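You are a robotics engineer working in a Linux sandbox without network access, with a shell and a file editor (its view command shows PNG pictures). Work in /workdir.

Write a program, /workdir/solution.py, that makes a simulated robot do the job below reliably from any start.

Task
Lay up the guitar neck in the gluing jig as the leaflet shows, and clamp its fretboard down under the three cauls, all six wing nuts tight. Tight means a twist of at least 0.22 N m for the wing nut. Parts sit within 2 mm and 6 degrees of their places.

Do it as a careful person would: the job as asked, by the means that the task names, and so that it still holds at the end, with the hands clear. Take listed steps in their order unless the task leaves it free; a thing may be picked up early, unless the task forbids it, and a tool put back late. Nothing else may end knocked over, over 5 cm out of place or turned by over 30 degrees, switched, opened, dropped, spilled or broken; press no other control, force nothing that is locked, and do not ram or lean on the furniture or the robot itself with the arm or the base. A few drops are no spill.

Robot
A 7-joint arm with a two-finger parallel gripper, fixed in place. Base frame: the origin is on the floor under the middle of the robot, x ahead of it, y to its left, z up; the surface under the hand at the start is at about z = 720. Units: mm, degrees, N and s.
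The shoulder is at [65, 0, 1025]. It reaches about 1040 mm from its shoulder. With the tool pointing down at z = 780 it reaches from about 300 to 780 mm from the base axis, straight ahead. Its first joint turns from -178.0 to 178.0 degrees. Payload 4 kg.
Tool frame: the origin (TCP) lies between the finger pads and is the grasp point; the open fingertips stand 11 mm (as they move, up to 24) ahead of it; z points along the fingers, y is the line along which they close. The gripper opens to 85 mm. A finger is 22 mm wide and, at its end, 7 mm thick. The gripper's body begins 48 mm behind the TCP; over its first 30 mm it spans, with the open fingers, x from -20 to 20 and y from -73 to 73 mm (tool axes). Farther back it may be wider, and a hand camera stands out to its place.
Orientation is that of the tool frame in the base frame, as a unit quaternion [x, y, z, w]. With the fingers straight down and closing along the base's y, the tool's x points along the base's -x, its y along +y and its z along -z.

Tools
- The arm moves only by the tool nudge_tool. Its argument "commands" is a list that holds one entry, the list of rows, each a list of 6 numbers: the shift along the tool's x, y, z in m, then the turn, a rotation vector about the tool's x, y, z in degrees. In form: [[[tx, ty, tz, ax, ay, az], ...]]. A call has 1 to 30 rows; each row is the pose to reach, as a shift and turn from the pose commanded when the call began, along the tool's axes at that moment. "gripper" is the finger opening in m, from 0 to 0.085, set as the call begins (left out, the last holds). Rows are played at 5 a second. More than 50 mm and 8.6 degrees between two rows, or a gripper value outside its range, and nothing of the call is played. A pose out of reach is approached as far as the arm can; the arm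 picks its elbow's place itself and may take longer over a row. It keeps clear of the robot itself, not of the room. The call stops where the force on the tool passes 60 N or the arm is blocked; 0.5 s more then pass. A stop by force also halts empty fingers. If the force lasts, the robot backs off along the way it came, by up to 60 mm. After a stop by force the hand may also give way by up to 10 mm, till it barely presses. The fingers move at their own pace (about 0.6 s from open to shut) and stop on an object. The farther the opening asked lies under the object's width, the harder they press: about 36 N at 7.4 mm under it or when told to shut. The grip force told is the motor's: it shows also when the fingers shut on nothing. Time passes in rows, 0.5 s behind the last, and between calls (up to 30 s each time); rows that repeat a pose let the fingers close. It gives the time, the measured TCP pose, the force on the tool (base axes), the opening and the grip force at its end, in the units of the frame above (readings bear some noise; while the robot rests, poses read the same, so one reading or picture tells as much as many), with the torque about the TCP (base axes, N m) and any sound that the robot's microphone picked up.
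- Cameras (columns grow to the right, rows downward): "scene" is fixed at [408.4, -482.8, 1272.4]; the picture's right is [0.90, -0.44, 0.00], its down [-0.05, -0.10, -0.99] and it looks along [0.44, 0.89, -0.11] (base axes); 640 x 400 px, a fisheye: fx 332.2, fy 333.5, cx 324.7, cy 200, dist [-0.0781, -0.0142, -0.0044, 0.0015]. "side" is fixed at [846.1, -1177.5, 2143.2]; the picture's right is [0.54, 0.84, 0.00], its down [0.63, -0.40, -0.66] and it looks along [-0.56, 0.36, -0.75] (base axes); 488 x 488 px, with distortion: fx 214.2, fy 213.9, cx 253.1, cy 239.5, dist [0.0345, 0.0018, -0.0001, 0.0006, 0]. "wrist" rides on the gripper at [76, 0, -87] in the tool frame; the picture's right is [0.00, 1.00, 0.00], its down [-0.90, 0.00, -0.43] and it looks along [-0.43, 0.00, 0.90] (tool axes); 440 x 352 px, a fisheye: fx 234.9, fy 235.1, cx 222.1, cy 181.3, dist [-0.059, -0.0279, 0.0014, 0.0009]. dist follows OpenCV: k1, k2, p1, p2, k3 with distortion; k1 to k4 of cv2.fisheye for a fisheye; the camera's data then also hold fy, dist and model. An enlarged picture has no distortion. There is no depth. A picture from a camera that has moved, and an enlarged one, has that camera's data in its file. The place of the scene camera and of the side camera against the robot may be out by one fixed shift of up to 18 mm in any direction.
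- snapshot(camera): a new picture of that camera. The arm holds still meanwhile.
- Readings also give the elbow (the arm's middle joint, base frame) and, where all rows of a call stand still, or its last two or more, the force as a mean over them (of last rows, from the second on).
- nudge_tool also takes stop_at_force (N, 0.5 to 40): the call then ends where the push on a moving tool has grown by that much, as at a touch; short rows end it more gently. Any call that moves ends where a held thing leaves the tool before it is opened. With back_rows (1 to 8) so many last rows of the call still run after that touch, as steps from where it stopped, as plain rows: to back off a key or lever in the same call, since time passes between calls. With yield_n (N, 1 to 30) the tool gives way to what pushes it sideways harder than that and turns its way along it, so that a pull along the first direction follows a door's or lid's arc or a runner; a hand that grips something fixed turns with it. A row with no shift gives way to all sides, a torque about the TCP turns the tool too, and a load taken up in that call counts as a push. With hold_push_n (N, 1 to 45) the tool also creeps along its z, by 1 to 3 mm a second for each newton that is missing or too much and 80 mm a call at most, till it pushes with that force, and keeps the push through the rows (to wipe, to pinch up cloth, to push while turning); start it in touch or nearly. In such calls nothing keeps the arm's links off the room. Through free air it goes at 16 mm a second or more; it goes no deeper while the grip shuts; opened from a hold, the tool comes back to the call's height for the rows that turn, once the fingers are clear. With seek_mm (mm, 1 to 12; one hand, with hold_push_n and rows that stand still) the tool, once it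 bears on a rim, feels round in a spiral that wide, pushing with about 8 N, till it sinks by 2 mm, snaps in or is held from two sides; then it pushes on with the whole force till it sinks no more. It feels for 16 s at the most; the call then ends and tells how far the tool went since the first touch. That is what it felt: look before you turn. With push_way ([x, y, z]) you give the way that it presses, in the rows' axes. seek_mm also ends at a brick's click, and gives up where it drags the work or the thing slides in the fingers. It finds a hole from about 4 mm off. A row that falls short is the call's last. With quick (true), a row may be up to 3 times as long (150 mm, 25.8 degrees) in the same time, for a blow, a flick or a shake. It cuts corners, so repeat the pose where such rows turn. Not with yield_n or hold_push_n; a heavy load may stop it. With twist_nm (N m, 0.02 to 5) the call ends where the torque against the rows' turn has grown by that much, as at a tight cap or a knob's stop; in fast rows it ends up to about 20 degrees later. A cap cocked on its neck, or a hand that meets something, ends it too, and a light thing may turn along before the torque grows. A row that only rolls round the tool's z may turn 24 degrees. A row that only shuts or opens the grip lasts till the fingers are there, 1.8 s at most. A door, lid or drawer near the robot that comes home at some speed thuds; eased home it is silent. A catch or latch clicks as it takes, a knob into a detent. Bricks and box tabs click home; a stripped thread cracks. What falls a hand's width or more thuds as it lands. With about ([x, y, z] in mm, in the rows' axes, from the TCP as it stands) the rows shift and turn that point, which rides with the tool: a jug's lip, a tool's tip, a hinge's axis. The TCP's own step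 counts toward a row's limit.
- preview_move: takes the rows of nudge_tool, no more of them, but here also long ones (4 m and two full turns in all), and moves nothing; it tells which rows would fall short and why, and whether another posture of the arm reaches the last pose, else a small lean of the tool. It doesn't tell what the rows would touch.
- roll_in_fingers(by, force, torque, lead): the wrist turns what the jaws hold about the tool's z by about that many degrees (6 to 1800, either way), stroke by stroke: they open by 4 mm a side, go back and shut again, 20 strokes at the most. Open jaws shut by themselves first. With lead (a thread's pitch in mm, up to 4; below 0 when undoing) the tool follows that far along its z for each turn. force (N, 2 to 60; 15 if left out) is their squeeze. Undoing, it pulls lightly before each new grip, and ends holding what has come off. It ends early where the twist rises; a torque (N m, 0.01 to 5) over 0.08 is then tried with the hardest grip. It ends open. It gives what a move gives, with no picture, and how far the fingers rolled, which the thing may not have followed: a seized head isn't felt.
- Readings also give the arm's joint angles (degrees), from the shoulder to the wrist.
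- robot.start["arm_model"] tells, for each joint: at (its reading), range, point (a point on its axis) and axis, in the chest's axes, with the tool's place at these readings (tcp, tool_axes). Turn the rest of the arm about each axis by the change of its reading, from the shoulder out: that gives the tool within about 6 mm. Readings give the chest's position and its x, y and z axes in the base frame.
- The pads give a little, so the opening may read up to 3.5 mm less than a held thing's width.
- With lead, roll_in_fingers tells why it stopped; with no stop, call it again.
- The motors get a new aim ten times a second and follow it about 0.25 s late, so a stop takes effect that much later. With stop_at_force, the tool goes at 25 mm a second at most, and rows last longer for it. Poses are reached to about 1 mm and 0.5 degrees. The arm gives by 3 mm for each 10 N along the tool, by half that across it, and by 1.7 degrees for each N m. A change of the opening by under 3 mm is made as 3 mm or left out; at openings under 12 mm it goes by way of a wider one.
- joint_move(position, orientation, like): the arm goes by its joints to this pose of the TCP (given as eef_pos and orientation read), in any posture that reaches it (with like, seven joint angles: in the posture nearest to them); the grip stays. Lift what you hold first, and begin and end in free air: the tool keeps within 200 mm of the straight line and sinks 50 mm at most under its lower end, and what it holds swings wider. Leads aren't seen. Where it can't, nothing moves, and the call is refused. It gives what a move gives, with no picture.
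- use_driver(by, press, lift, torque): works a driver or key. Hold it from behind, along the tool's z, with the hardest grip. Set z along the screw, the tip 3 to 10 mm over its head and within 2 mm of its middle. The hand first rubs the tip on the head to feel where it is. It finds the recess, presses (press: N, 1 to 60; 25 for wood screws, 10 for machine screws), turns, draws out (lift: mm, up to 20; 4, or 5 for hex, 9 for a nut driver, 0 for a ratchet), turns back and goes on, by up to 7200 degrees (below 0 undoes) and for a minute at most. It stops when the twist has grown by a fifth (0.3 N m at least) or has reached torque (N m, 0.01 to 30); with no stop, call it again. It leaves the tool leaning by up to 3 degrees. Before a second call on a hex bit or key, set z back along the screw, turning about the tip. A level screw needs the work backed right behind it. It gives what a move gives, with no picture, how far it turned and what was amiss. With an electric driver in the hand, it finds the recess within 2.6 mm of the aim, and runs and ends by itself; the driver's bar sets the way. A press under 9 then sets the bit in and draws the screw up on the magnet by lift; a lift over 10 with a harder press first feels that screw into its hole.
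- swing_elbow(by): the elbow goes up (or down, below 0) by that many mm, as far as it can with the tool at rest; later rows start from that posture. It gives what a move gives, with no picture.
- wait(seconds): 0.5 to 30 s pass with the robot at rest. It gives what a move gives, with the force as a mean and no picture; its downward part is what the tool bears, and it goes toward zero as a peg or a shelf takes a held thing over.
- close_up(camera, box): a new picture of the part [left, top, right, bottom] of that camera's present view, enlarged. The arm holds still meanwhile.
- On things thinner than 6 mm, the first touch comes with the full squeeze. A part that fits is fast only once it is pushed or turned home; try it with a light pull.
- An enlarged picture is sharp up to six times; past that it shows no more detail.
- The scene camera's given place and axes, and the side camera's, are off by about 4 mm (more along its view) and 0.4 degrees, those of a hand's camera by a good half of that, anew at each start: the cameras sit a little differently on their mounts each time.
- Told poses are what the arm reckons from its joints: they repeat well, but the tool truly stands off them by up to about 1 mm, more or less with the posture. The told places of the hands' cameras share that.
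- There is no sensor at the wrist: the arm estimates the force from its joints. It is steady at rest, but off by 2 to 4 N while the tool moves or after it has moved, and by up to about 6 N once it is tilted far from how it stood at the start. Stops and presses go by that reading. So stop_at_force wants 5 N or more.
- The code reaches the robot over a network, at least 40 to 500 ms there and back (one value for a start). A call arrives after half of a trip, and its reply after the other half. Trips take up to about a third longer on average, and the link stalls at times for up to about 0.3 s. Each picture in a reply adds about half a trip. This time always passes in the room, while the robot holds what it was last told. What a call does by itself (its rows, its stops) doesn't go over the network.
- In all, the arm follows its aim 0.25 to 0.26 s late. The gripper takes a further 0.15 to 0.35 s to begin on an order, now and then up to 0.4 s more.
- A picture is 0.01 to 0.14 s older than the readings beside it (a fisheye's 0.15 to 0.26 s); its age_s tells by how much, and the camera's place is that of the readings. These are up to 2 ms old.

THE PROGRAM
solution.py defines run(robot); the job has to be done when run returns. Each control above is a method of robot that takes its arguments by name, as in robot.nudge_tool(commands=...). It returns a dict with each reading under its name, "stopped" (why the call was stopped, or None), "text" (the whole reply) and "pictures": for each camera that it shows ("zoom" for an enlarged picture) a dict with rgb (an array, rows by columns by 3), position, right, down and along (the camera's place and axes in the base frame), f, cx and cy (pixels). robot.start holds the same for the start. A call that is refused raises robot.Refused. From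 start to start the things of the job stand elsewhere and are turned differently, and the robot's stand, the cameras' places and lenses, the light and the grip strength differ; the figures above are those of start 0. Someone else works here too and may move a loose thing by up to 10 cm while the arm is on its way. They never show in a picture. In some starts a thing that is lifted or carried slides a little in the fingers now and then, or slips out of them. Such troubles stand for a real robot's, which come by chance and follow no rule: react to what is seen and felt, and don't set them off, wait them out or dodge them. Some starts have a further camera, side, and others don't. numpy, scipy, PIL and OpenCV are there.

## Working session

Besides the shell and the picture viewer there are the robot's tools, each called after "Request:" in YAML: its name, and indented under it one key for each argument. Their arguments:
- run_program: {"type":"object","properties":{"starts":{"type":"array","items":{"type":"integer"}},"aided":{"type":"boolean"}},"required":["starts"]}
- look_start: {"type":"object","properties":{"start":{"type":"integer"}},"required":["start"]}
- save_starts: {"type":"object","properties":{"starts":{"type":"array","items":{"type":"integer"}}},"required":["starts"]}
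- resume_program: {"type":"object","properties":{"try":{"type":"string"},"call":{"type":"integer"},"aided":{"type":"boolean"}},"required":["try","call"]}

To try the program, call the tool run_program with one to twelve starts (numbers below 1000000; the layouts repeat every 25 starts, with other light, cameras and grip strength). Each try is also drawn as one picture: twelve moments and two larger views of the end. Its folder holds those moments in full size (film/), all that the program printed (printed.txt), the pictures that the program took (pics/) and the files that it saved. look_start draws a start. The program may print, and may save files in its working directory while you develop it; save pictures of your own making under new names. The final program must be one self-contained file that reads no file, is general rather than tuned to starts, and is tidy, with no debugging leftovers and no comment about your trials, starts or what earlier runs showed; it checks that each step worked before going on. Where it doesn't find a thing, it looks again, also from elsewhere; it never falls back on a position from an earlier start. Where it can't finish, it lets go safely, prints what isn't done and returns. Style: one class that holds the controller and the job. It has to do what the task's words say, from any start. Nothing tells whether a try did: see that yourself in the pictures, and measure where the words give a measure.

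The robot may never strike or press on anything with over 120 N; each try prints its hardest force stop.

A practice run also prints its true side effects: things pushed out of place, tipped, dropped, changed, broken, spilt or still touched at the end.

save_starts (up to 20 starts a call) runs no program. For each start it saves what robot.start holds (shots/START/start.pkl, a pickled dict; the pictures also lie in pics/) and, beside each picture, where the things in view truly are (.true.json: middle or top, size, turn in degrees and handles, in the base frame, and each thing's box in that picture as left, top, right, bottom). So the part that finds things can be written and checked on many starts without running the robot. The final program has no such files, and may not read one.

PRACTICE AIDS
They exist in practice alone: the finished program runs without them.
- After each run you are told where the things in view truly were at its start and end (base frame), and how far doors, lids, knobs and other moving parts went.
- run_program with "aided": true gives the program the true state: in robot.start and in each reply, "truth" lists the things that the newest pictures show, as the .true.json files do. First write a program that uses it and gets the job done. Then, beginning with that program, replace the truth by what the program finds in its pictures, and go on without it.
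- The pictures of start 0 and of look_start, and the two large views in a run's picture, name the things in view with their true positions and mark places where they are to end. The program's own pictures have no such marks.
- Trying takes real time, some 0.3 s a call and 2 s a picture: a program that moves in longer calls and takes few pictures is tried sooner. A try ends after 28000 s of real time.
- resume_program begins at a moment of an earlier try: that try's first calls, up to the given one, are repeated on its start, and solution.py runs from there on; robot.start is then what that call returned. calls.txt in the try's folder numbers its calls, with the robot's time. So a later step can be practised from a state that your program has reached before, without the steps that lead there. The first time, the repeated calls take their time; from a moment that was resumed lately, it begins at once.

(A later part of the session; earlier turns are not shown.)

```bash
cd /workdir; cat src/d_fit.py src/d_jig.py src/e_parts.py
```

```text
    # ------------------------------------------------------------------ fitting shapes to pictures

    def hidden(self, view, opening):
        """The pixels of a picture that the fingers may cover."""
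        finger = np.array([(x * (half + 1.5), y, z + 1.5) for z, half, inner, outer in hand_slices(opening)
                           for x in (-1, 1) for y in (inner - 1.5, outer + 1.5)])
        return filled([to_pixels(view.picture, apply(inverse(self.mount @ self.mount_error), finger * [1, sign, 1]))
                       for sign in (-1, 1)], view.log.shape[:2])

    def edges_near(self, view, image, pairs, reach):
        """Where an image falls off most steeply across each mark (in camera axes), within a reach in mm."""
        pixels = to_pixels(view.picture, pairs)
        along = pixels[:, 1] - pixels[:, 0]
        normals = along[:, ::-1] * [-1, 1] / (np.linalg.norm(along, axis=1, keepdims=True) + 1e-9)
        scale = view.picture['f'] / np.maximum(pairs[:, 0, 2], 1)
        offsets = (reach * scale + 4)[:, None] * np.linspace(-1, 1, 49)
        places = pixels[:, :1] + normals[:, None] * offsets[..., None]
        lift = normals[:, None] * 1.2
        fall = sample(image, places - lift) - sample(image, places + lift)
        seen = np.isfinite(fall[:, 16:33]).all(axis=1)
        fall = np.nan_to_num(fall)
        rows = np.arange(len(fall))
        best = (fall * np.exp(-np.linspace(-1, 1, 49) ** 2))[:, 1:-1].argmax(axis=1) + 1
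        before, peak, after = (fall[rows, best + shift] for shift in (-1, 0, 1))
        between = np.clip((after - before) / np.maximum(4 * peak - 2 * before - 2 * after, 1e-6), -1, 1)
        offset = offsets[rows, best] + between * (offsets[:, 1] - offsets[:, 0])
        return SimpleNamespace(points=pixels[:, 0] + normals * offset[:, None], normals=normals, scale=scale,
                               seen=seen, weight=seen * np.clip(peak / 0.12, 0, 1) ** 2)

    def fit(self, sights, place, doubt, reaches, spent=0.0):
        """Fits a shape's edges to pictures.

        A sight is a view, an image that is high inside the shape, and a function that gives the shape's
        marks for its pose before the camera. place(change, view) is that pose; doubt is how large each
        number of the change, with what earlier fits have spent of it, may be. Gives the change and the share of marks that lie on an edge.
        A further number, the last, takes up how far blur swells the shape.
        """
        change, spent, share = np.zeros(len(doubt) + 1), np.r_[np.zeros(len(doubt)) + spent, 0], 0.0
        doubt = np.r_[doubt, 0.5]
        for reach in reaches:
            found = []
            for view, image, outline in sights:
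                pose = place(change[:-1], view)
                pairs = outline(view, pose)
                if len(pairs):
                    found.append((view, pairs[:, 0], self.edges_near(view, image, apply(pose, pairs), reach)))
            if not found or sum(edges.seen.sum() for _, _, edges in found) < 8:
                return change[:-1], 0.0

            def misses(trial, found=found):
                return np.concatenate([
                    (((to_pixels(view.picture, apply(place(trial[:-1], view), points)) - edges.points)
                      * edges.normals).sum(axis=1) + trial[-1]) / edges.scale for view, points, edges in found])

            weight = np.concatenate([edges.weight for _, _, edges in found])
            trust = np.concatenate([edges.weight / max(edges.seen.sum(), 40) for _, _, edges in found]) / 0.02 ** 2
            miss = misses(change)
            slopes = np.stack([(misses(change + step) - miss) / 0.01 for step in np.eye(len(doubt)) * 0.01], axis=1)
            step = np.zeros(len(doubt))
            for spread in (1.0, 0.5, 0.3, 0.3):
                heavy = slopes.T * trust / (1 + ((miss + slopes @ step) / (spread * reach)) ** 2) ** 2
                step = -np.linalg.solve(heavy @ slopes + np.diag(doubt ** -2), heavy @ miss + (change + spent) / doubt ** 2)
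            change = change + step
            share = (weight * (abs(miss + slopes @ step) < 0.5)).sum() / sum(edges.seen.sum() for _, _, edges in found)
        return change[:-1], share

    def brightness(self, view):
        """A picture's brightness, as a share of its bright parts'."""
        image = np.exp(view.log).mean(axis=-1)
        return np.where(view.hidden, np.nan, image / np.percentile(image, 90)).astype(np.float32)

    def calibrate(self, views, height_doubt):
        """Fits the jig's pose and the error of the camera's mount to pictures of the bare neck."""
        pairs = neck_marks()

        def place(change, view):
            return inverse(view.told @ self.mount_error @ from_step(change[6:])) @ self.frame @ from_step(change[:6])

        sights = [(view, self.brightness(view), lambda *_: pairs) for view in views]
        doubt = [5, 5, height_doubt, 0.02, 0.02, 1, 2.5, 2.5, 5, 0.25, 0.25, 0.25]
        known = np.r_[0, 0, 0, 0, 0, 0, to_step(self.mount_error)]
        change, share = self.fit(sights, place, doubt, [4, 4, 3, 2, 1, 0.6, 0.6], known)
        self.frame = self.frame @ from_step(change[:6])
        self.mount_error = self.mount_error @ from_step(change[6:])
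        return share

    # ------------------------------------------------------------------ finding the jig

    def match_jig(self, view):
        """The jig's best rough pose in a wide picture, and how well it matches."""
        step = 4.0
        corner = self.camera(view)[:2, 3] - 800
        ground = grid(*(corner + np.arange(0, 1600, step)[:, None]).T, 35)
        top = sample(view.log, self.pixels(view, ground))
        teal = cv2.blur(np.nan_to_num(top[..., 1:].min(axis=-1) - top[..., 0]), (7, 7))[::2, ::2]
        anchors = ground[::2, ::2].reshape(-1, 3)[np.argsort(-teal.ravel())[:500], :2]
        along = np.arange(-215, 235, 15.0)
        patches = [('teal', grid([-375, -360, -345, -305, -290, -275], [-24, -8, 8, 24])),
                   ('cream', grid(along, [-20, 0, 20])), ('brown', grid(along, [-44, 44])),
                   ('brown', grid([-398], [-40, -20, 0, 20, 40])), ('bench', grid(np.arange(-390, 250, 30.0), [-78, 78])),
                   ('bench', grid([-440, -425, 270, 285], [-40, -20, 0, 20, 40]))]
        points = np.vstack([patch.reshape(-1, 3) for _, patch in patches]) + [310, 0, 0]
        wanted = np.vstack([np.tile(COLOURS[name], (patch.size // 3, 1)) for name, patch in patches])
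        wanted = wanted - wanted.mean(axis=0)
        wanted -= 0.6 * wanted.mean(axis=-1, keepdims=True)
        best = -1.0, None
        for yaw in range(0, 360, 2):
            seen = sample(top, (apply(turn(z=yaw), points)[:, :2] + anchors[:, None] - corner) / step)
            inside = np.isfinite(seen)
            seen = np.nan_to_num(seen)
            seen = (seen - seen.sum(axis=1, keepdims=True) / (inside.sum(axis=1, keepdims=True) + 1e-6)) * inside
            seen -= 0.6 * seen.mean(axis=-1, keepdims=True)
            match = (seen * wanted).sum(axis=(1, 2)) / np.sqrt((seen ** 2).sum(axis=(1, 2)) * (wanted ** 2).sum() + 1e-9)
            if match.max() > best[0]:
                best = match.max(), move(*anchors[match.argmax()]) @ turn(z=yaw) @ move(x=310)
        return best

    def find_jig(self):
        """Looks over the bench from high up until the jig shows."""
        start = self.outward(self.tool[:3, 3])
        found = []
        for swing in (0, -35, 35, -70, 70):
            side = start + swing
            self.travel(tool_pose(apply(turn(z=side), (510, 0, 340)) + [self.shoulder[0], 0, 0], side, 18), gripper=0.085)
            found.append(self.match_jig(self.shoot()))
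            match, pose = max(found, key=lambda item: item[0])
            if match > 0.75:
                break
        if match < 0.55:
            raise Trouble('the jig was not found')
        self.frame = self.frame @ pose


    def align_jig(self, views):
        """Shifts the jig's pose to where the neck's edges match the pictures best."""
        pairs = neck_marks()[::2]
        inward = (pairs[:, 1] - pairs[:, 0])[:, [1, 0, 2]] * [-15, 15, 0]
        corner = np.array([-290, -80])
        ground = grid(np.arange(600) + corner[0], np.arange(160) + corner[1], NECK_TOP)
        top = self.from_above([view.log.mean(axis=-1) for view in views], views, ground)
        shifts = grid(np.arange(-34, 35), np.arange(-20, 21)).reshape(-1, 1, 3)
        best = -1.0, None
        for yaw in np.arange(-3, 3.1, 0.25):
            inner, outer = (sample(top, (apply(turn(z=yaw), pairs[:, 0] + sign * inward) + shifts)[..., :2] - corner)
                            for sign in (1, -1))
            match = np.nanmean(np.clip(inner - outer, -0.3, 0.3), axis=1)
            if match.max() > best[0]:
                best = match.max(), move(*shifts[match.argmax(), 0]) @ turn(z=yaw)
        self.frame = self.frame @ best[1]

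    def measure_jig(self):
        """Measures the jig's pose and the camera's mount: by pictures from several sides, and by touch."""
        self.align_jig([self.look((x, -10, 10), 310, 330, side=90) for x in (-150, 150)])
        views = []
        for x, side, lean, distance in ((190, 90, 10, 260), (-195, 90, 10, 260), (-195, 180, 0, 170), (-195, 0, 20, 170),
                                        (0, 90, 0, 170), (190, 0, 0, 170), (190, 180, 20, 170)):
            views.append(self.look((x, 0, NECK_TOP), 130, distance, side, lean))
            if len(views) > 1:
                self.calibrate(views, 1.0)
        heights = [self.feel(x, 0, NECK_TOP, 7) for x in (100, -100)]
        self.frame = self.frame @ move(z=np.mean(heights) - NECK_TOP)
        if self.calibrate(views, 0.01) < 0.7 or np.ptp(heights) > 2:
            raise Trouble('the neck does not show where the jig seemed to be')
    # ------------------------------------------------------------------ finding parts

    @property
    def placed(self):
        return [part for part in self.parts if part.placed]

    def bare_bench(self, view):
        """The pixels of an enlarged picture that look at the bench's top, away from the jig and the leaflet."""
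        picture, camera = view.picture, self.camera(view)
        height, width = view.hidden.shape
        rays = grid((np.arange(width) - picture['cx']) / picture['f'], (np.arange(height) - picture['cy']) / picture['f'], 1)
        rays = rays @ camera[:3, :3].T
        ground = camera[:3, 3] - rays * camera[2, 3] / np.minimum(rays[..., 2:], -0.01)
        return on_bench(ground, -8) & ~on_jig(ground) & ~view.hidden

    def tones(self, view):
        """Brightness, red over green and green over blue, each against the bench close by."""
        colour = view.log - self.bench_colour
        bare, field = self.bare_bench(view), np.zeros(3, np.float32)
        for allowed, darkest in ((0.16, -0.6), (0.07, -0.25), (0.05, -0.15)):
            rest = colour - field
            bench = bare & (np.linalg.norm(np.diff(rest), axis=-1) < allowed) & (rest.mean(axis=-1) > darkest)
            if bench.mean() < 0.03:
                break
            field = np.median(colour[bench], axis=0)
            if allowed < 0.1:
                weight = bench[..., None].astype(np.float32)
                total = cv2.blur(cv2.blur(np.dstack([colour * weight, weight]), (71, 71)), (71, 71))
                field = (total[..., :3] + 0.01 * field) / (total[..., 3:] + 0.01)
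        red, green, blue = np.moveaxis(colour - field, -1, 0)
        return (red + green + blue) / 3, red - green, green - blue

    def image_of(self, sort, view):
        """How much each pixel looks like a sort of part; NaN under the fingers."""
        if not hasattr(view, 'tones'):
            view.tones, view.images = self.tones(view), {}
        if sort.name not in view.images:
            image = likeness(sort, *view.tones)
            if sort is NUT:
                image = self.with_glints(view, image)
            view.images[sort.name] = np.where(view.hidden, np.nan, image).astype(np.float32)
        return view.images[sort.name]

    def with_glints(self, view, brass):
        """Brass that mirrors a lamp shows nearly white: adds the bright patches close to its yellow."""
        light, red, _ = view.tones
        scale = view.picture['f'] / self.camera(view)[2, 3]
        near = ndimage.distance_transform_edt(brass < 0.6) < 17 * scale
        glint = near * ramp(light + red, 0.08, 0.2) * ramp(np.exp(view.log[..., 0]), 210, 245)
        return cv2.morphologyEx(np.maximum(brass, glint), cv2.MORPH_CLOSE, np.ones((3, 3)))

    def from_above(self, images, views, ground):
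        """Images' values on a grid of places, each from the view that sees it most steeply."""
        top, best = np.zeros(ground.shape[:2], np.float32), np.full(ground.shape[:2], np.inf)
        for image, view in zip(images, views):
            values = sample(image, self.pixels(view, ground))
            slant = np.linalg.norm(ground[..., :2] - self.camera(view)[:2, 3], axis=-1)
            better = np.isfinite(values) & (slant < best)
            top[better], best[better] = values[better], slant[better]
        return top

    def spot(self, sort, views, area):
        """Places in an area where a part of this sort may lie, the likeliest first."""
        long = sort.size[0] > 200
        step = 2.0 if long else 1.0
        ground = grid(np.arange(area[0], area[1], step), np.arange(area[2], area[3], step))
        floors = cv2.morphologyEx(height_map(self.placed), cv2.MORPH_OPEN, np.ones((20, 20)))
        floors = np.where(on_jig(ground), height_at(floors, ground), 8 if long else 0)
        ground[..., 2] = floors + (8 if sort is NUT else sort.size[2] * 0.8)
        top = self.from_above([self.image_of(sort, view) for view in views], views, ground)
        half = int((np.linalg.norm(sort.size) / 2 + 12) / step)
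        options = [(rest, yaw) for rest in sort.rests for yaw in
                   np.arange(0, 360 if sort in (BOARD, NUT) else 180, 0.75 if long else 5 if sort is CAUL else 10)]
        best, choice = np.zeros(top.shape, np.float32), np.zeros(top.shape, int)
        for index, (rest, yaw) in enumerate(options):
            pose = resting(sort, rest, 0, 0, yaw, 0)
            outlines = [(apply(pose, piece)[:, :2] / step + half) * 3 for piece in sort.pieces]
            mask = filled(outlines, (6 * half + 1,) * 2)[::3, ::3]
            template = ring_template(mask, 2 / step, 5 / step, yaw if sort.faces else None)
            score = cv2.filter2D(top, -1, template, borderType=cv2.BORDER_CONSTANT)
            choice[score > best] = index
            best = np.maximum(best, score)
        best *= on_bench(ground, 20) * np.where(on_jig(ground), 0.7, 1)
        found = []
        for part in self.parts:
            if part.kind in (sort, CAUL, NUT, BONE) or not on_jig(centre(part)):
                best[covers(part, ground, 7 if sort is STRIP else 2)] = 0
        while best.max() > 0.25 and len(found) < sort.count + 3:
            row, column = np.unravel_index(best.argmax(), best.shape)
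            rest, yaw = options[choice[row, column]]
            pose = resting(sort, rest, *ground[row, column, :2], yaw, floors[row, column])
            found.append(SimpleNamespace(kind=sort, pose=pose, placed=False, score=best[row, column]))
            best[covers(found[-1], ground, [sort.size[0] / 2.2 if long else 8, 8])] = 0
        return found

    def fit_part(self, part, views, doubt, reaches):
        """Moves a part's pose onto its edges in pictures. Gives the share of its outline that fits."""
        sort, axes = part.kind, level_axes(part)
        pieces = shown_pieces(sort, part.pose)

        def place(change, view):
            return inverse(self.camera(view)) @ axes @ from_step(change) @ inverse(axes) @ part.pose

        sights = [(view, self.image_of(sort, view), lambda view, pose: silhouette(pieces, view, pose)) for view in views]
        change, share = self.fit(sights, place, doubt, reaches)
        part.pose = axes @ from_step(change) @ inverse(axes) @ part.pose
        return share

    def overlap(self, part, views):
        """How well a part's outline parts its likeness from the surroundings, 1 at best."""
        scores = []
        for view in views:
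            image = self.image_of(part.kind, view)
            mask = filled([self.pixels(view, apply(part.pose, piece)) for piece in shown_pieces(part.kind, part.pose)], image.shape)
            distance = ndimage.distance_transform_edt(~mask) * self.camera(view)[2, 3] / view.picture['f']
            inside, ring = image[mask], image[(distance > 0) & (distance < 3)]
            if np.isfinite(inside).sum() > 50:
                scores.append(np.nanmean(inside) - np.nanmean(ring))
        return np.mean(scores) if scores else 0.0

    def find_ends(self, part, views):
        """Slides a long part's pose along its length until both its ends lie on the ends that show."""
        sort, half = part.kind, int(part.kind.size[0] / 2)
        top = apply(part.pose, grid(np.arange(-half - 40, half + 41), np.linspace(-0.3, 0.3, 5) * sort.size[1], sort.size[2]))
        profile = np.nan_to_num(self.from_above([self.image_of(sort, view) - 0.4 for view in views], views, top)).mean(axis=0)
        match = np.convolve(profile, np.ones(2 * half + 1), 'valid')
        part.pose = part.pose @ move(x=match.argmax() - 40)

    def settle(self, guess, views):
        """Fits a part to close pictures from each way in which it may lie, and gives the best."""
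        sort, fits = guess.kind, []
        x, y, _ = centre(guess)
        floor = bottom(guess)
        for rest in sort.rests:
            for flip in (0, 180) if sort is NUT and rest[2, 2] < 0.9 else (0,):
                pose = resting(sort, rest, x, y, heading(level_axes(guess)[:3, 0]) + flip, floor)
                part = SimpleNamespace(kind=sort, pose=pose, placed=False)
                if sort is NUT:
                    self.fit_part(part, views, [4, 4, 2, 5, 3, 10], [3, 2, 1.5])
                    part.share = self.fit_part(part, views, [4, 4, 3, 10, 8, 10], [1.5, 1, 0.7, 0.6])
                else:
                    self.fit_part(part, views, [8, 3, 3, 0.01, 0.01, 3], [6, 4, 2] if sort.size[0] > 200 else [3, 2])
                    if sort.size[0] > 200:
                        self.find_ends(part, views)
                    part.share = self.fit_part(part, views, [2, 2, 2, 0.3, 1, 1], [1.5, 1, 0.7, 0.6])
                part.score = self.overlap(part, views)
                fits.append(part)
        return max(fits, key=lambda part: part.score + part.share)

    def survey(self, shift=0.0):
        """Looks over the whole bench for the parts that are still loose."""
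        places = [(x + shift, y) for y, way in ((-10, 1), (-200, -1)) for x in (290, 10, -250, -510)[::way]]
        views = [self.look((x, y, 10), 310, 330, side=90) for x, y in places]
        if self.bench_colour is None:
            self.bench_colour = np.median(np.vstack([view.log[self.bare_bench(view)][::7] for view in views]), axis=0)
        self.parts, self.doubtful = self.placed, []
        for sort in KINDS:
            wanted = sort.count - sum(part.kind is sort for part in self.placed)
            if wanted:
                found = self.spot(sort, views, (-660, 460, -340, 150))
                self.parts += found[:wanted]
                self.doubtful += found[wanted:]

    def close_views(self, guess):
        sort, middle = guess.kind, centre(guess)
        if sort.size[0] > 200:
            side = self.outward(middle)
            ends = apply(guess.pose, [(sign * (sort.size[0] / 2 - 20), 0, sort.size[2]) for sign in (-1, 1)])
            return [self.look(end, 130, 210, side) for end in ends]
        size = sort.size[0] + 45
        return [self.look(middle, size, 170 + size / 3),
                self.look(middle, size, 170 + size / 3, self.outward(middle) + 60, 25, 25)]

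    def measure(self, guess):
        """The part that lies at or near a guess, from close pictures; None if it does not show."""
        sort, views = guess.kind, self.close_views(guess)
        part = self.settle(guess, views)
        if part.share < 0.6 or part.score < 0.4:
            return None
        if sort is ROD:
            self.face_rod(part, views)
        others = height_map([other for other in self.parts if other is not guess and bottom(other) < bottom(part) - 4])
        skin = apply(part.pose, sort.skin)
        sunk = np.percentile(height_at(others, skin) - skin[:, 2], 99.5)
        if abs(sunk) < 4:
            if sort is not NUT or upright(part):
                rest = max(sort.rests, key=lambda rest: rest[2, :3] @ part.pose[2, :3])
                part.pose = level_axes(part) @ rest @ move(*-sort.middle)
                skin = apply(part.pose, sort.skin)
                sunk = np.percentile(height_at(others, skin) - skin[:, 2], 99.5)
            part.pose = move(z=sunk) @ part.pose
            self.fit_part(part, views, [1, 1, 0.01, 0.01, 0.01, 1], [1, 0.6])
        self.parts = [other for other in self.parts if other is not guess] + [part]
        return part

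    def face_rod(self, rod, views):
        """Turns a rod's pose so that its brass block is at its -x end."""
        brass = []
        for sign in (-1, 1):
            block_top = apply(rod.pose, grid(sign * np.arange(204, 217), np.arange(-3, 4), 9))
            images = [(view.tones[0] + view.tones[1] + view.tones[2]).astype(np.float32) for view in views]
            brass.append(self.from_above(images, views, block_top).mean())
        if brass[1] > brass[0]:
            rod.pose = rod.pose @ turn(z=180)

    def locate(self, sort):
        """The loose part of a sort that is easiest to take, measured from close by."""
        for attempt, shift in enumerate((0, 0, 45, -45)):
            if attempt:
                self.survey(shift)
            loose = [part for part in self.parts if part.kind is sort and not part.placed]
            loose.sort(key=lambda part: min([grasp.cost for grasp in self.free_grasps(part)], default=99))
            for guess in loose + [part for part in self.doubtful if part.kind is sort] if attempt else loose[:1]:
                part = self.measure(guess)
                if part:
                    return part
        raise Trouble(f'no {sort.name} was found')
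```

```bash
cd /workdir; cat src/f_plan.py src/g_handle.py src/h_job.py; cat dev/harness.py dev/exp_a.py dev/build.sh dev/mkstate.py dev/ed.py dev/mv.sh dev/off.py
```

```text
    # ------------------------------------------------------------------ planning

    def obstacles(self, part):
        return widened(height_map([other for other in self.parts if other is not part]))

    def working_strain(self, pose):
        """The strain at a pose that the hand comes down to from the height at which it travels."""
        return max(self.strain(pose), self.strain(move(z=TRAVEL_Z - pose[2, 3]) @ pose) - 0.04)

    def lifts(self, pose, width, opening, obstacles):
        """For each margin, how far a hand at a pose has to be raised to be clear of everything."""
        points = apply(pose, hand_points(round(width), round(opening)))
        headroom = np.clip(points[:, 2] - points[:, 2].min() - 15, 0, 5)
        return np.maximum((height_at(obstacles, points) - points[:, 2] + headroom).max(axis=1), 0)

    def free_grasps(self, part, closings=(0,)):
        """The grasps that hold and for which there is room, with the opening to come in by, the cheapest first."""
        obstacles, free = self.obstacles(part), []
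        for grasp in grasp_poses(part, closings):
            strain, options = self.working_strain(grasp.pose), []
            for room, tightness in ((14, 0), (8, 0.4), (5, 1.2)) if strain <= 1 else ():
                lifts = self.lifts(grasp.pose, grasp.width, grasp.width + room, obstacles)
                for lift, index in zip(*np.unique(lifts, return_index=True)):
                    if lift < part.kind.size[2] - 2:
                        width, depth = pinch(part, move(z=lift) @ grasp.pose, grasp.width)
                        if grasp.roll and not lift:
                            width, depth = grasp.width, 4.0
                        if depth > 1:
                            options.append((tightness + MARGIN_COSTS[index] + 2 / depth + lift / 10, room, lift, width))
                if not lifts[0]:
                    break
            if options:
                cost, room, lift, width = min(options)
                grasp.pose, grasp.opening = move(z=lift) @ grasp.pose, grasp.width + room
                grasp.square &= width > grasp.width - 2
                grasp.width, grasp.cost = width, grasp.cost + cost + strain ** 2
                free.append(grasp)
        return sorted(free, key=lambda grasp: grasp.cost)

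    def plan(self, part, options, goals, slack):
        """The cheapest of some grasps with one of some goals for the part; None if no pair will do.

        The slack is how far above its goal the part may be let go.
        """
        obstacles, best = self.obstacles(part), None
        for grasp in options:
            if best and grasp.cost >= best.cost:
                break
            poses = np.array(goals).reshape(-1, 4, 4) @ inverse(part.pose) @ grasp.pose
            for goal, pose in zip(goals, poses):
                if pose[2, 2] < -0.45 and (strain := self.working_strain(pose)) <= 1:
                    lifts = self.lifts(pose, grasp.width, grasp.width + 9, obstacles)
                    cost = np.where(lifts <= slack + 0.1, MARGIN_COSTS + lifts / 10, np.inf).min()
                    cost += grasp.cost + strain ** 2 + 1 + pose[2, 2]
                    if cost < (best.cost if best else np.inf):
                        best = SimpleNamespace(grasp=grasp, goal=goal, cost=cost)
        return best

    def plan_aside(self, part):
        """A plan that stands a part on a spare place, or else lays it there."""
        sort, as_it_lies = part.kind, inverse(level_axes(part)) @ part.pose
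        options = self.free_grasps(part, (0, 90) if sort is BONE else (0,))
        square = [grasp for grasp in options if grasp.square]
        plan = (self.plan(part, square, self.spare_places(part, np.eye(4)), 4.0)
                or self.plan(part, square, self.spare_places(part, sort.rests[0]), 4.0))
        if sort in (NUT, BONE) and (not plan or plan.cost > 4.5):
            options += self.free_grasps(part, range(15, 180, 15))
        if not plan or plan.cost > 4.5:
            other = self.plan(part, sorted(options, key=lambda grasp: grasp.cost), self.spare_places(part, as_it_lies), 4.0)
            plan = other if other and (not plan or other.cost + 1.5 < plan.cost) else plan
        return plan

    def spare_places(self, part, rest):
        """Poses, in a given rest, on free bench that the arm reaches with ease."""
        heights, poses = self.obstacles(part)[0], []
        for x, y, yaw in product((-75, -125, -25), (-170, -210, -130), range(0, 360, 30)):
            pose = resting(part.kind, rest, x, y, yaw, 0)
            if height_at(heights, apply(pose, part.kind.skin * [1.3, 1.3, 1])).max() == 0:
                poses.append(pose)
        return poses

    # ------------------------------------------------------------------ handling parts

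    def lower(self, goal, pace=8.0, guard=18.0):
        """Moves the hand to a goal at which it may press lightly. Gives how far short of it the hand stays."""
        self.line(goal, pace, rest=2, touching=True, stop_at_force=guard)
        return self.tool[2, 3] - goal[2, 3]

    def rise(self, height):
        if self.line(move(z=height) @ self.aim, 12.0):
            raise Trouble('the hand was held back as it rose')

    def feel(self, x, y, height, depth=4.0):
        """The height at which the shut fingertips touch, at a place where about a height is expected."""
        poses = [fingertip_pose((x, y, height), side, lean) for lean in (0, 10, 20, 30)
                 for side in ((90, -90) if not lean else (self.outward((x, y)), 90))]
        pose = min(poses, key=lambda pose: max(self.working_strain(pose), 0.8))
        self.travel(move(z=16) @ pose, gripper=0.0)
        self.lower(move(z=-depth) @ pose, 4.0)
        touched = apply(self.tool, FINGERTIPS)[:, 2].min()
        self.rise(20)
        return touched

    def holds(self):
        return -4.5 < self.gap - self.held.width < 2 and self.gap > 0.7

    def take(self, part, grasp):
        """Takes a part by a grasp, after a last look at it, and lifts it."""
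        sort, grip = part.kind, inverse(grasp.pose) @ part.pose
        self.travel(move(z=32) @ grasp.pose, gripper=grasp.opening / 1000)
        before = part.pose
        target = apply(grasp.pose, (0, 0, 20)) if sort.size[0] > 200 else centre(part)
        share = self.fit_part(part, [self.shoot(target, min(sort.size[0], 100) + 35)], [1, 1, 0.01, 0.01, 0.01, 0.3 if sort.size[0] > 200 else 1], [2, 1, 0.6])
        print('   last look', round(share, 2), to_step(inverse(before) @ part.pose).round(2))
        if share < 0.4:
            raise Trouble(f'the {sort.name} is no longer where it was')
        pose = part.pose @ inverse(grip)
        if sort is NUT and not upright(part):
            if self.lower(move(z=-2.5) @ pose, 6.0) > 5:
                raise Trouble(f'the fingers did not get down beside the {sort.name}')
            pose = move(z=self.tool[2, 3] - pose[2, 3] + 0.3) @ pose
            self.play([pose] * 2, touching=True)
        elif self.line(pose, 8.0, rest=2, stop_at_force=12) or abs(self.tool[2, 3] - pose[2, 3]) > 1.5:
            raise Trouble(f'the fingers did not get down beside the {sort.name}')
        self.set_fingers(max(grasp.width - 10, 0))
        shift = inverse(self.tool)[:3, :3] @ (pose[:3, 3] - self.tool[:3, 3])
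        self.held = SimpleNamespace(part=part, grip=move(shift[0], 0, shift[2]) @ grip, width=grasp.width, home=pose)
        if not self.holds():
            raise Trouble(f'the fingers did not shut on the {sort.name}')
        self.rise(25)

    def carry(self, pose):
        """Brings the part in the hand to a pose."""
        self.travel(pose @ inverse(self.held.grip))
        if not self.holds():
            raise Trouble(f'the {self.held.part.kind.name} has slipped out')
        self.shoot(apply(self.tool, (10, 0, 20)), 110)

    def let_go(self, pose):
        """Opens the hand on a part that now has a pose, and goes up."""
        self.held.part.pose = pose
        self.set_fingers(min(self.gap + 12, 85))
        self.held = None
        self.rise(35)

    def set_down(self, pose):
        self.carry(move(z=14) @ pose)
        self.lower(move(z=-2.5) @ pose @ inverse(self.held.grip), 3.0)
        self.play([move(z=self.tool[2, 3] - self.aim[2, 3]) @ self.aim] * 2, touching=True)
        self.let_go(pose)

    def fetch(self, sort, goals, slack=0.0):
        """Takes a part of a sort in such a way that it can go to one of the goals, and gives that goal.

        A part that lies badly for that is first stood on a spare place, or else just moved there.
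        """
        part = self.locate(sort)
        for moved in range(5):
            if upright(part):
                options = [grasp for grasp in self.free_grasps(part) 
                           if grasp.square and not grasp.closing and not (sort is NUT and grasp.offset)]
                plan = self.plan(part, options, goals, slack)
                if plan and (plan.cost < 4.5 or moved):
                    self.take(part, plan.grasp)
                    return plan.goal
            plan = self.plan_aside(part)
            if not plan:
                raise Trouble(f'the hand has no room to take the {sort.name}')
            self.take(part, plan.grasp)
            self.set_down(plan.goal)
            part = self.measure(part) or self.locate(sort)
        raise Trouble(f'the {sort.name} does not come to lie well')

    # ------------------------------------------------------------------ the steps of the job

    def press_part(self, poses):
        """Plays poses of the part in the hand, which may touch. Gives the pose at which it ends."""
        if self.run_rows([pose @ inverse(self.held.grip) for pose in poses + poses[-1:]], touching=True, stop_at_force=25):
            raise Trouble(f'the {self.held.part.kind.name} met something')
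        return self.tool @ self.held.grip

    def finish(self, goal):
        self.held.part.placed = True
        self.let_go(goal)

    def lay_in_channel(self, sort, x, y):
        """Dips a bar's heel end into its channel, slides it to the channel's end and lays it down."""
        seat = move(x, y, NECK_TOP - sort.size[2])
        goal = self.fetch(sort, [seat] if sort is ROD else [seat, seat @ turn(z=180)], 5.5)
        heel = seat @ move(x=sort.size[0] / 2)

        def dipped(along, across, up, pitch=2.0, yaw=0.0):
            return move(along, across, up) @ heel @ turn(y=pitch, z=yaw) @ inverse(heel) @ goal

        self.carry(dipped(-6, 0, 16))
        for sway in (1.5, 3.0):
            self.press_part([dipped(-6, 0, up) for up in (12, 9, 7, 5)]
                            + [dipped(-6, sway * np.sin(phase), 5) for phase in np.linspace(0, 2 * np.pi, 24)])
            for along in (4, 8):
                end = self.press_part([dipped(step, 0, 5) for step in np.arange(along - 8, along + 1, 2)])
                end = (end @ inverse(dipped(0, 0, 5)) @ heel)[0, 3] - heel[0, 3]
                print('   along', along, round(end, 2), self.reply['wrist_force'])
                if along - end > 1.5:
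                    break
            else:
                self.press_part([dipped(along, 0, 14), dipped(-6, 0, 14)])
                continue
            break
        else:
            raise Trouble(f'the {sort.name} did not find its channel')
        along, up = end - 1.5, sort.bite - 2
        shares = np.linspace(0, 1, 25)
        end = self.press_part([dipped(along, 0, 5 + (up - 5) * share, 2 - 2 * share, 0.2 * np.sin(4 * np.pi * share)) for share in shares])
        print('   end', to_step(inverse(goal) @ end).round(2), self.reply['wrist_force'])
        if end[2, 3] - goal[2, 3] > sort.bite + 1.5:
            raise Trouble(f'the {sort.name} did not go down into its channel')
        self.finish(goal)
        print('   feel', [round(self.feel(x + along, y, NECK_TOP), 2) for along in (-175, 175)])

    def work_in(self, goal, entry, end, offsets):
        """Lowers the part in the hand through an entry to an end, both heights over its goal.

        Where it rests on the entry, it tries the next of some offsets: x, y and a turn about z.
        """
        for x, y, yaw in offsets:
            pose = move(x, y) @ goal @ turn(z=yaw)
            height = self.press_part([move(z=up) @ pose for up in (entry + 1.5, entry + 1.5, entry - 1, entry - 3.5)])[2, 3] - goal[2, 3]
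            print('   poke', x, y, yaw, round(height, 2), self.reply['wrist_force'])
            if height < entry - 2:
                self.lower(move(z=end - 3) @ pose @ inverse(self.held.grip), 3.0, 12)
                height = (self.tool @ self.held.grip)[2, 3] - goal[2, 3]
                print('   down', round(height, 2), self.reply['wrist_force'])
                if height < end + 1.2:
                    return
            self.line(move(z=entry + 1.5) @ pose @ inverse(self.held.grip), 5.0, rest=0, touching=True)
        raise Trouble(f'the {self.held.part.kind.name} does not go into its place')

    def lay_board(self):
        goal = self.fetch(BOARD, [move(7.95, 0, NECK_TOP)], 0.0)
        self.carry(move(z=12) @ goal)
        self.work_in(goal, 4, 0, search(1.1, 2.4, 0.3))
        self.finish(goal)
        print('   feel', [round(self.feel(x, 0, BOARD_TOP), 2) for x in (-195, 210)])

    def stand_bone(self):
        goal = self.fetch(BONE, [move(-224.8, 0, 37) @ turn(z=yaw) for yaw in (90, -90)], 5.0)
        self.carry(move(z=18) @ goal)
        self.work_in(goal, 9, 2, [(x, 0, 0) for x in (0, -0.7, 0.7, -1.4, 1.4, -2.1, 2.1)])
        self.finish(goal)

    def lay_caul(self, x):
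        goal = self.fetch(CAUL, [move(x, 0, BOARD_TOP) @ turn(z=yaw) for yaw in (90, -90)])
        self.carry(move(z=44) @ goal)
        self.work_in(goal, STUD_TOP - BOARD_TOP, 0, search(1.8, 4, 2.0))
        self.finish(goal)

    def start_nut(self, x, y):
        goal = self.fetch(NUT, [move(x, y, STUD_TOP - 8) @ turn(z=yaw) for yaw in range(0, 360, 15)])
        self.carry(move(z=16) @ goal)
        self.work_in(goal, 8, 0, search(1.4, 4))
        return goal

    def recover(self):
        """Puts back what is in the hand, gets clear and looks afresh where everything lies."""
        held = self.held
        if held and self.holds():
            self.rise(40)
            self.set_down(held.home @ held.grip)
        else:
            self.held = None
            if self.tool[2, 3] < TRAVEL_Z - 10:
                self.set_fingers(min(self.gap + 10, 85))
                self.rise(40)
        self.survey()

    def attempt(self, step, *arguments):
        """Tries a step until it works. Tells whether it did."""
        for attempt in range(7):
            try:
                if attempt:
                    self.recover()
                step(*arguments)
                return True
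            except (Trouble, self.robot.Refused) as trouble:
                print(f'Trying again: {trouble}.')
        return False



# ---------------- development harness ----------------
import pickle, time, traceback, json
def things(o):
    t = o.get('truth') or []
    return t['things'] if isinstance(t, dict) else t
class Spy:
    def __init__(s, robot):
        s.r = robot; s.start = robot.start; s.Refused = robot.Refused; s.truth = things(robot.start); s.n = 0; s.log = open('moves.txt', 'w')
    def __getattr__(s, name):
        f = getattr(s.r, name)
        def call(**kw):
            o = f(**kw); s.n += 1
            if 'truth' in o and o.get('pictures'): s.truth = things(o)
            extra = [l[:160] for l in o['text'].split('\n') if l.split(':')[0] not in ('clock','eef_pos','orientation','wrist_force','ft_torque','finger_gap','grip_force','joint angles','elbow','chest position','chest axes') and not l.startswith('joints allow') and not l.startswith('truth')]
            k = {a: (len(b[0]) if a == 'commands' else b) for a, b in kw.items()}
            if 'eef_pos' in o:
                s.clock = o['clock']; J = getattr(s, 'job', None)
                p = np.round(apply(inverse(J.frame), o['eef_pos']), 1).tolist() if J else o['eef_pos']
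                print(s.n, o['clock'], name, k, 'p', p, 'F', o['wrist_force'], 'T', o['ft_torque'], 'gap', o['finger_gap'], o['grip_force'], np.round(o['joint angles']).astype(int).tolist(), o['stopped'], extra, file=s.log, flush=True)
            else: print(s.n, name, k, file=s.log, flush=True)
            return o
        return call
def true_parts(job, truth, name=None):
    out = []
    for t in truth:
        if name is None or t['name'] == name:
            out.append((t['name'], apply(inverse(job.frame), t['centre']), wrap(t['yaw'] - heading(job.frame[:3, 0])), t['tilt']))
    return out
def record(job, spy):
    """Keeps every view, and the arguments of settle and of last looks, in rec.pkl."""
    out = open('rec.pkl', 'wb'); count = [0]
    def put(**k): pickle.dump(dict(k, call=spy.n, frame=job.frame, err=job.mount_error, bench=job.bench_colour), out); out.flush()
    shoot, settle, spot, fit_part = job.shoot, job.settle, job.spot, job.fit_part; depth = [0]
    def s(*a, **k):
        v = shoot(*a, **k); v.id = count[0]; count[0] += 1
        p = dict(v.picture); p['rgb'] = cv2.imencode('.png', p['rgb'])[1]
        put(what='view', id=v.id, picture=p, gap=job.gap, tool=job.measured, truth=spy.truth, held=job.held and (job.held.part.kind.name, job.held.grip)); return v
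    def se(guess, views):
        pose = guess.pose; depth[0] += 1; r = settle(guess, views); depth[0] -= 1
        put(what='settle', kind=guess.kind.name, pose=pose, views=[v.id for v in views], result=r.pose, share=r.share, score=r.score)
        print(f'  [{spy.n}] settle {guess.kind.name} at {centre(r).round(1)} tilt {np.degrees(np.arccos(min(r.pose[2,2],1))):.0f} share {r.share:.2f} score {r.score:.2f}'); return r
    def sp(sort, views, area, *a):
        r = spot(sort, views, area, *a); put(what='spot', kind=sort.name, views=[v.id for v in views], found=[(p.pose, p.score) for p in r]); return r
    def fp(part, views, *a):
        pose = part.pose; r = fit_part(part, views, *a)
        if not depth[0]: put(what='fit', kind=part.kind.name, pose=pose, views=[v.id for v in views], result=part.pose, share=r, args=a)
        return r
    job.shoot, job.settle, job.spot, job.fit_part = s, se, sp, fp
def dump_state(job):
    part = lambda p: dict(vars(p), kind=p.kind.name)
    held = job.held and dict(vars(job.held), part=[p is job.held.part for p in job.parts].index(True))
    return dict(frame=job.frame, mount_error=job.mount_error, bench_colour=job.bench_colour, commanded=job.commanded, mount=job.mount,
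                lens=dict(job.lens, rgb=np.zeros((352, 440, 0))), shoulder=job.shoulder, links=job.links), [part(p) for p in job.parts], held
def load_state(spy, state):
    job = NeckJob.__new__(NeckJob); job.robot = spy; vars(job).update(state[0]); byname = {k.name: k for k in KINDS}
    job.note(spy.start); job.aim_doubt = np.diag([0.3] * 3 + [0.1] * 3) ** 2; job.doubtful = []
    job.parts = [SimpleNamespace(**dict(p, kind=byname[p['kind']])) for p in state[1]]
    job.held = state[2] and SimpleNamespace(**dict(state[2], part=job.parts[state[2]['part']]))
    return job
def begin(robot, state=None):
    spy = Spy(robot); job = load_state(spy, pickle.loads(__import__('base64').b64decode(state))) if state else NeckJob(spy); spy.job = job; record(job, spy)
    spy.clock = robot.start['clock']
    def say(t):
        print(f'== {t} call {spy.n} t={spy.clock}', flush=True); pickle.dump(dump_state(job), open(f'state{spy.n}.pkl', 'wb'))
    return spy, job, say
def run(robot):
    spy, job, say = begin(robot)
    try:
        job.find_jig(); job.measure_jig(); job.survey(); say('survey')
        steps = [(job.lay_in_channel, ROD, 5.7, 0), (job.lay_in_channel, STRIP, 10, 14), (job.lay_in_channel, STRIP, 10, -14), (job.lay_board,), (job.stand_bone,)]
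        for step in steps + [(job.lay_caul, x) for x in CAUL_X] + [(job.start_nut, 170, 47)]:
            ok = job.attempt(*step); say(step[0].__name__)
            if not ok: break
    except Exception: traceback.print_exc(file=__import__('sys').stdout)
#!/bin/bash
# build.sh [experiment]  -> solution.py
cd /workdir
if [ -z "$1" ]; then cat src/*.py > solution.py; else cat src/*.py dev/harness.py dev/state.py dev/$1.py > solution.py; fi
python3 -m py_compile solution.py && python3 -m pyflakes solution.py 2>/dev/null | grep -i undefined; wc -l solution.py
import sys,glob,base64
d=glob.glob(f'/workdir/runs/{sys.argv[1]}*')[0]
open('/workdir/dev/state.py','w').write('STATE = %r\n'%base64.b64encode(open(f'{d}/state{sys.argv[2]}.pkl','rb').read()))
def sub(f,a,b,c=1):
    f='/workdir/src/'+f if '/' not in f else f
    s=open(f).read(); assert a in s,(f,a); open(f,'w').write(s.replace(a,b,c))
def between(f,a,b,new):
    f='/workdir/src/'+f if '/' not in f else f
    s=open(f).read(); i=s.index(a); k=s.index(b,i) if b else len(s); open(f,'w').write(s[:i]+new+s[k:])
#!/bin/bash
# mv.sh run from to [width]
awk -v a=$2 -v b=$3 '$1>=a && $1<=b' /workdir/runs/$1*/moves.txt | sed -E "s/nudge_tool//; s/'commands'/n/; s/'stop_at_force'/saf/; s/'gripper'/g/; s/np.float64\(([0-9.]{1,6})[0-9]*\)/\1/g; s/'mean force: \[[^]]*\]',? ?//; s/ None \[\]//; s/, /,/g" | grep -v close_up | cut -c1-${4:-200}
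import sys,pickle,glob; sys.path.insert(0,'/workdir/dev')
for f in sorted(glob.glob('/workdir/src/*.py')): exec(compile(open(f).read() if False else '', f, 'exec'))
exec(compile(''.join(open(f).read() for f in sorted(glob.glob('/workdir/src/*.py'))),'/tmp/all.py','exec'))
open('/tmp/all.py','w').write(''.join(open(f).read() for f in sorted(glob.glob('/workdir/src/*.py'))))
from data import load, show
from lay import truth, frame
np.set_printoptions(precision=2,suppress=True,linewidth=170)
def mkjob(n):
    return NeckJob(SimpleNamespace(start=pickle.load(open(f'/workdir/shots/{n%25}/start.pkl','rb'))))
def draw(job,view,P,im=None,col=(255,0,0),z=2):
    im=cv2.resize(view.picture['rgb'],None,fx=z,fy=z,interpolation=cv2.INTER_CUBIC) if im is None else im
    for u,v in job.pixels(view,P):
        if abs(u)<2000 and abs(v)<2000: cv2.circle(im,(int(round((u+.5)*z-.5)),int(round((v+.5)*z-.5))),1 if z>1 else 0,col,-1)
    return im
NAME={'truss rod':ROD,'carbon strip':STRIP,'slotted fretboard':BOARD,'bone nut':BONE,'cork-faced caul':CAUL,'wing nut':NUT}
def bench_col(j,V): j.bench_colour=np.median(np.vstack([v.log[j.bare_bench(v)][::7] for v in V]),axis=0)

BYNAME={k.name:k for k in KINDS}
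class Rec:
    def __init__(s,run):
        s.dir=glob.glob(f'/workdir/runs/{run}*')[0]; s.n=int(s.dir.split('start')[1]); s.items=[]; f=open(s.dir+'/rec.pkl','rb')
        while True:
            try: s.items.append(pickle.load(f))
            except Exception: break
        s.V={i['id']:i for i in s.items if i['what']=='view'}; s.j=mkjob(s.n); s.j.mount=move(75.5,-.4,-86.8)@move(*-s.j.mount[:3,3])@s.j.mount
    def at(s,i): s.j.frame,s.j.mount_error,s.j.bench_colour=i['frame'],i['err'],i['bench']; return s.j
    def view(s,k):
        i=s.V[k]; p=dict(i['picture']); p['rgb']=cv2.imdecode(p['rgb'],1); s.j.gap=i['gap']; return s.j.as_view(p)
    def of(s,what,kind=None): return [i for i in s.items if i['what']==what and (kind is None or i.get('kind','').startswith(kind))]
def outline(j,v,p,z=1):
    P=silhouette(shown_pieces(p.kind,p.pose),v,inverse(j.camera(v))@p.pose); return draw(j,v,apply(p.pose,P[:,0]),z=z)
```

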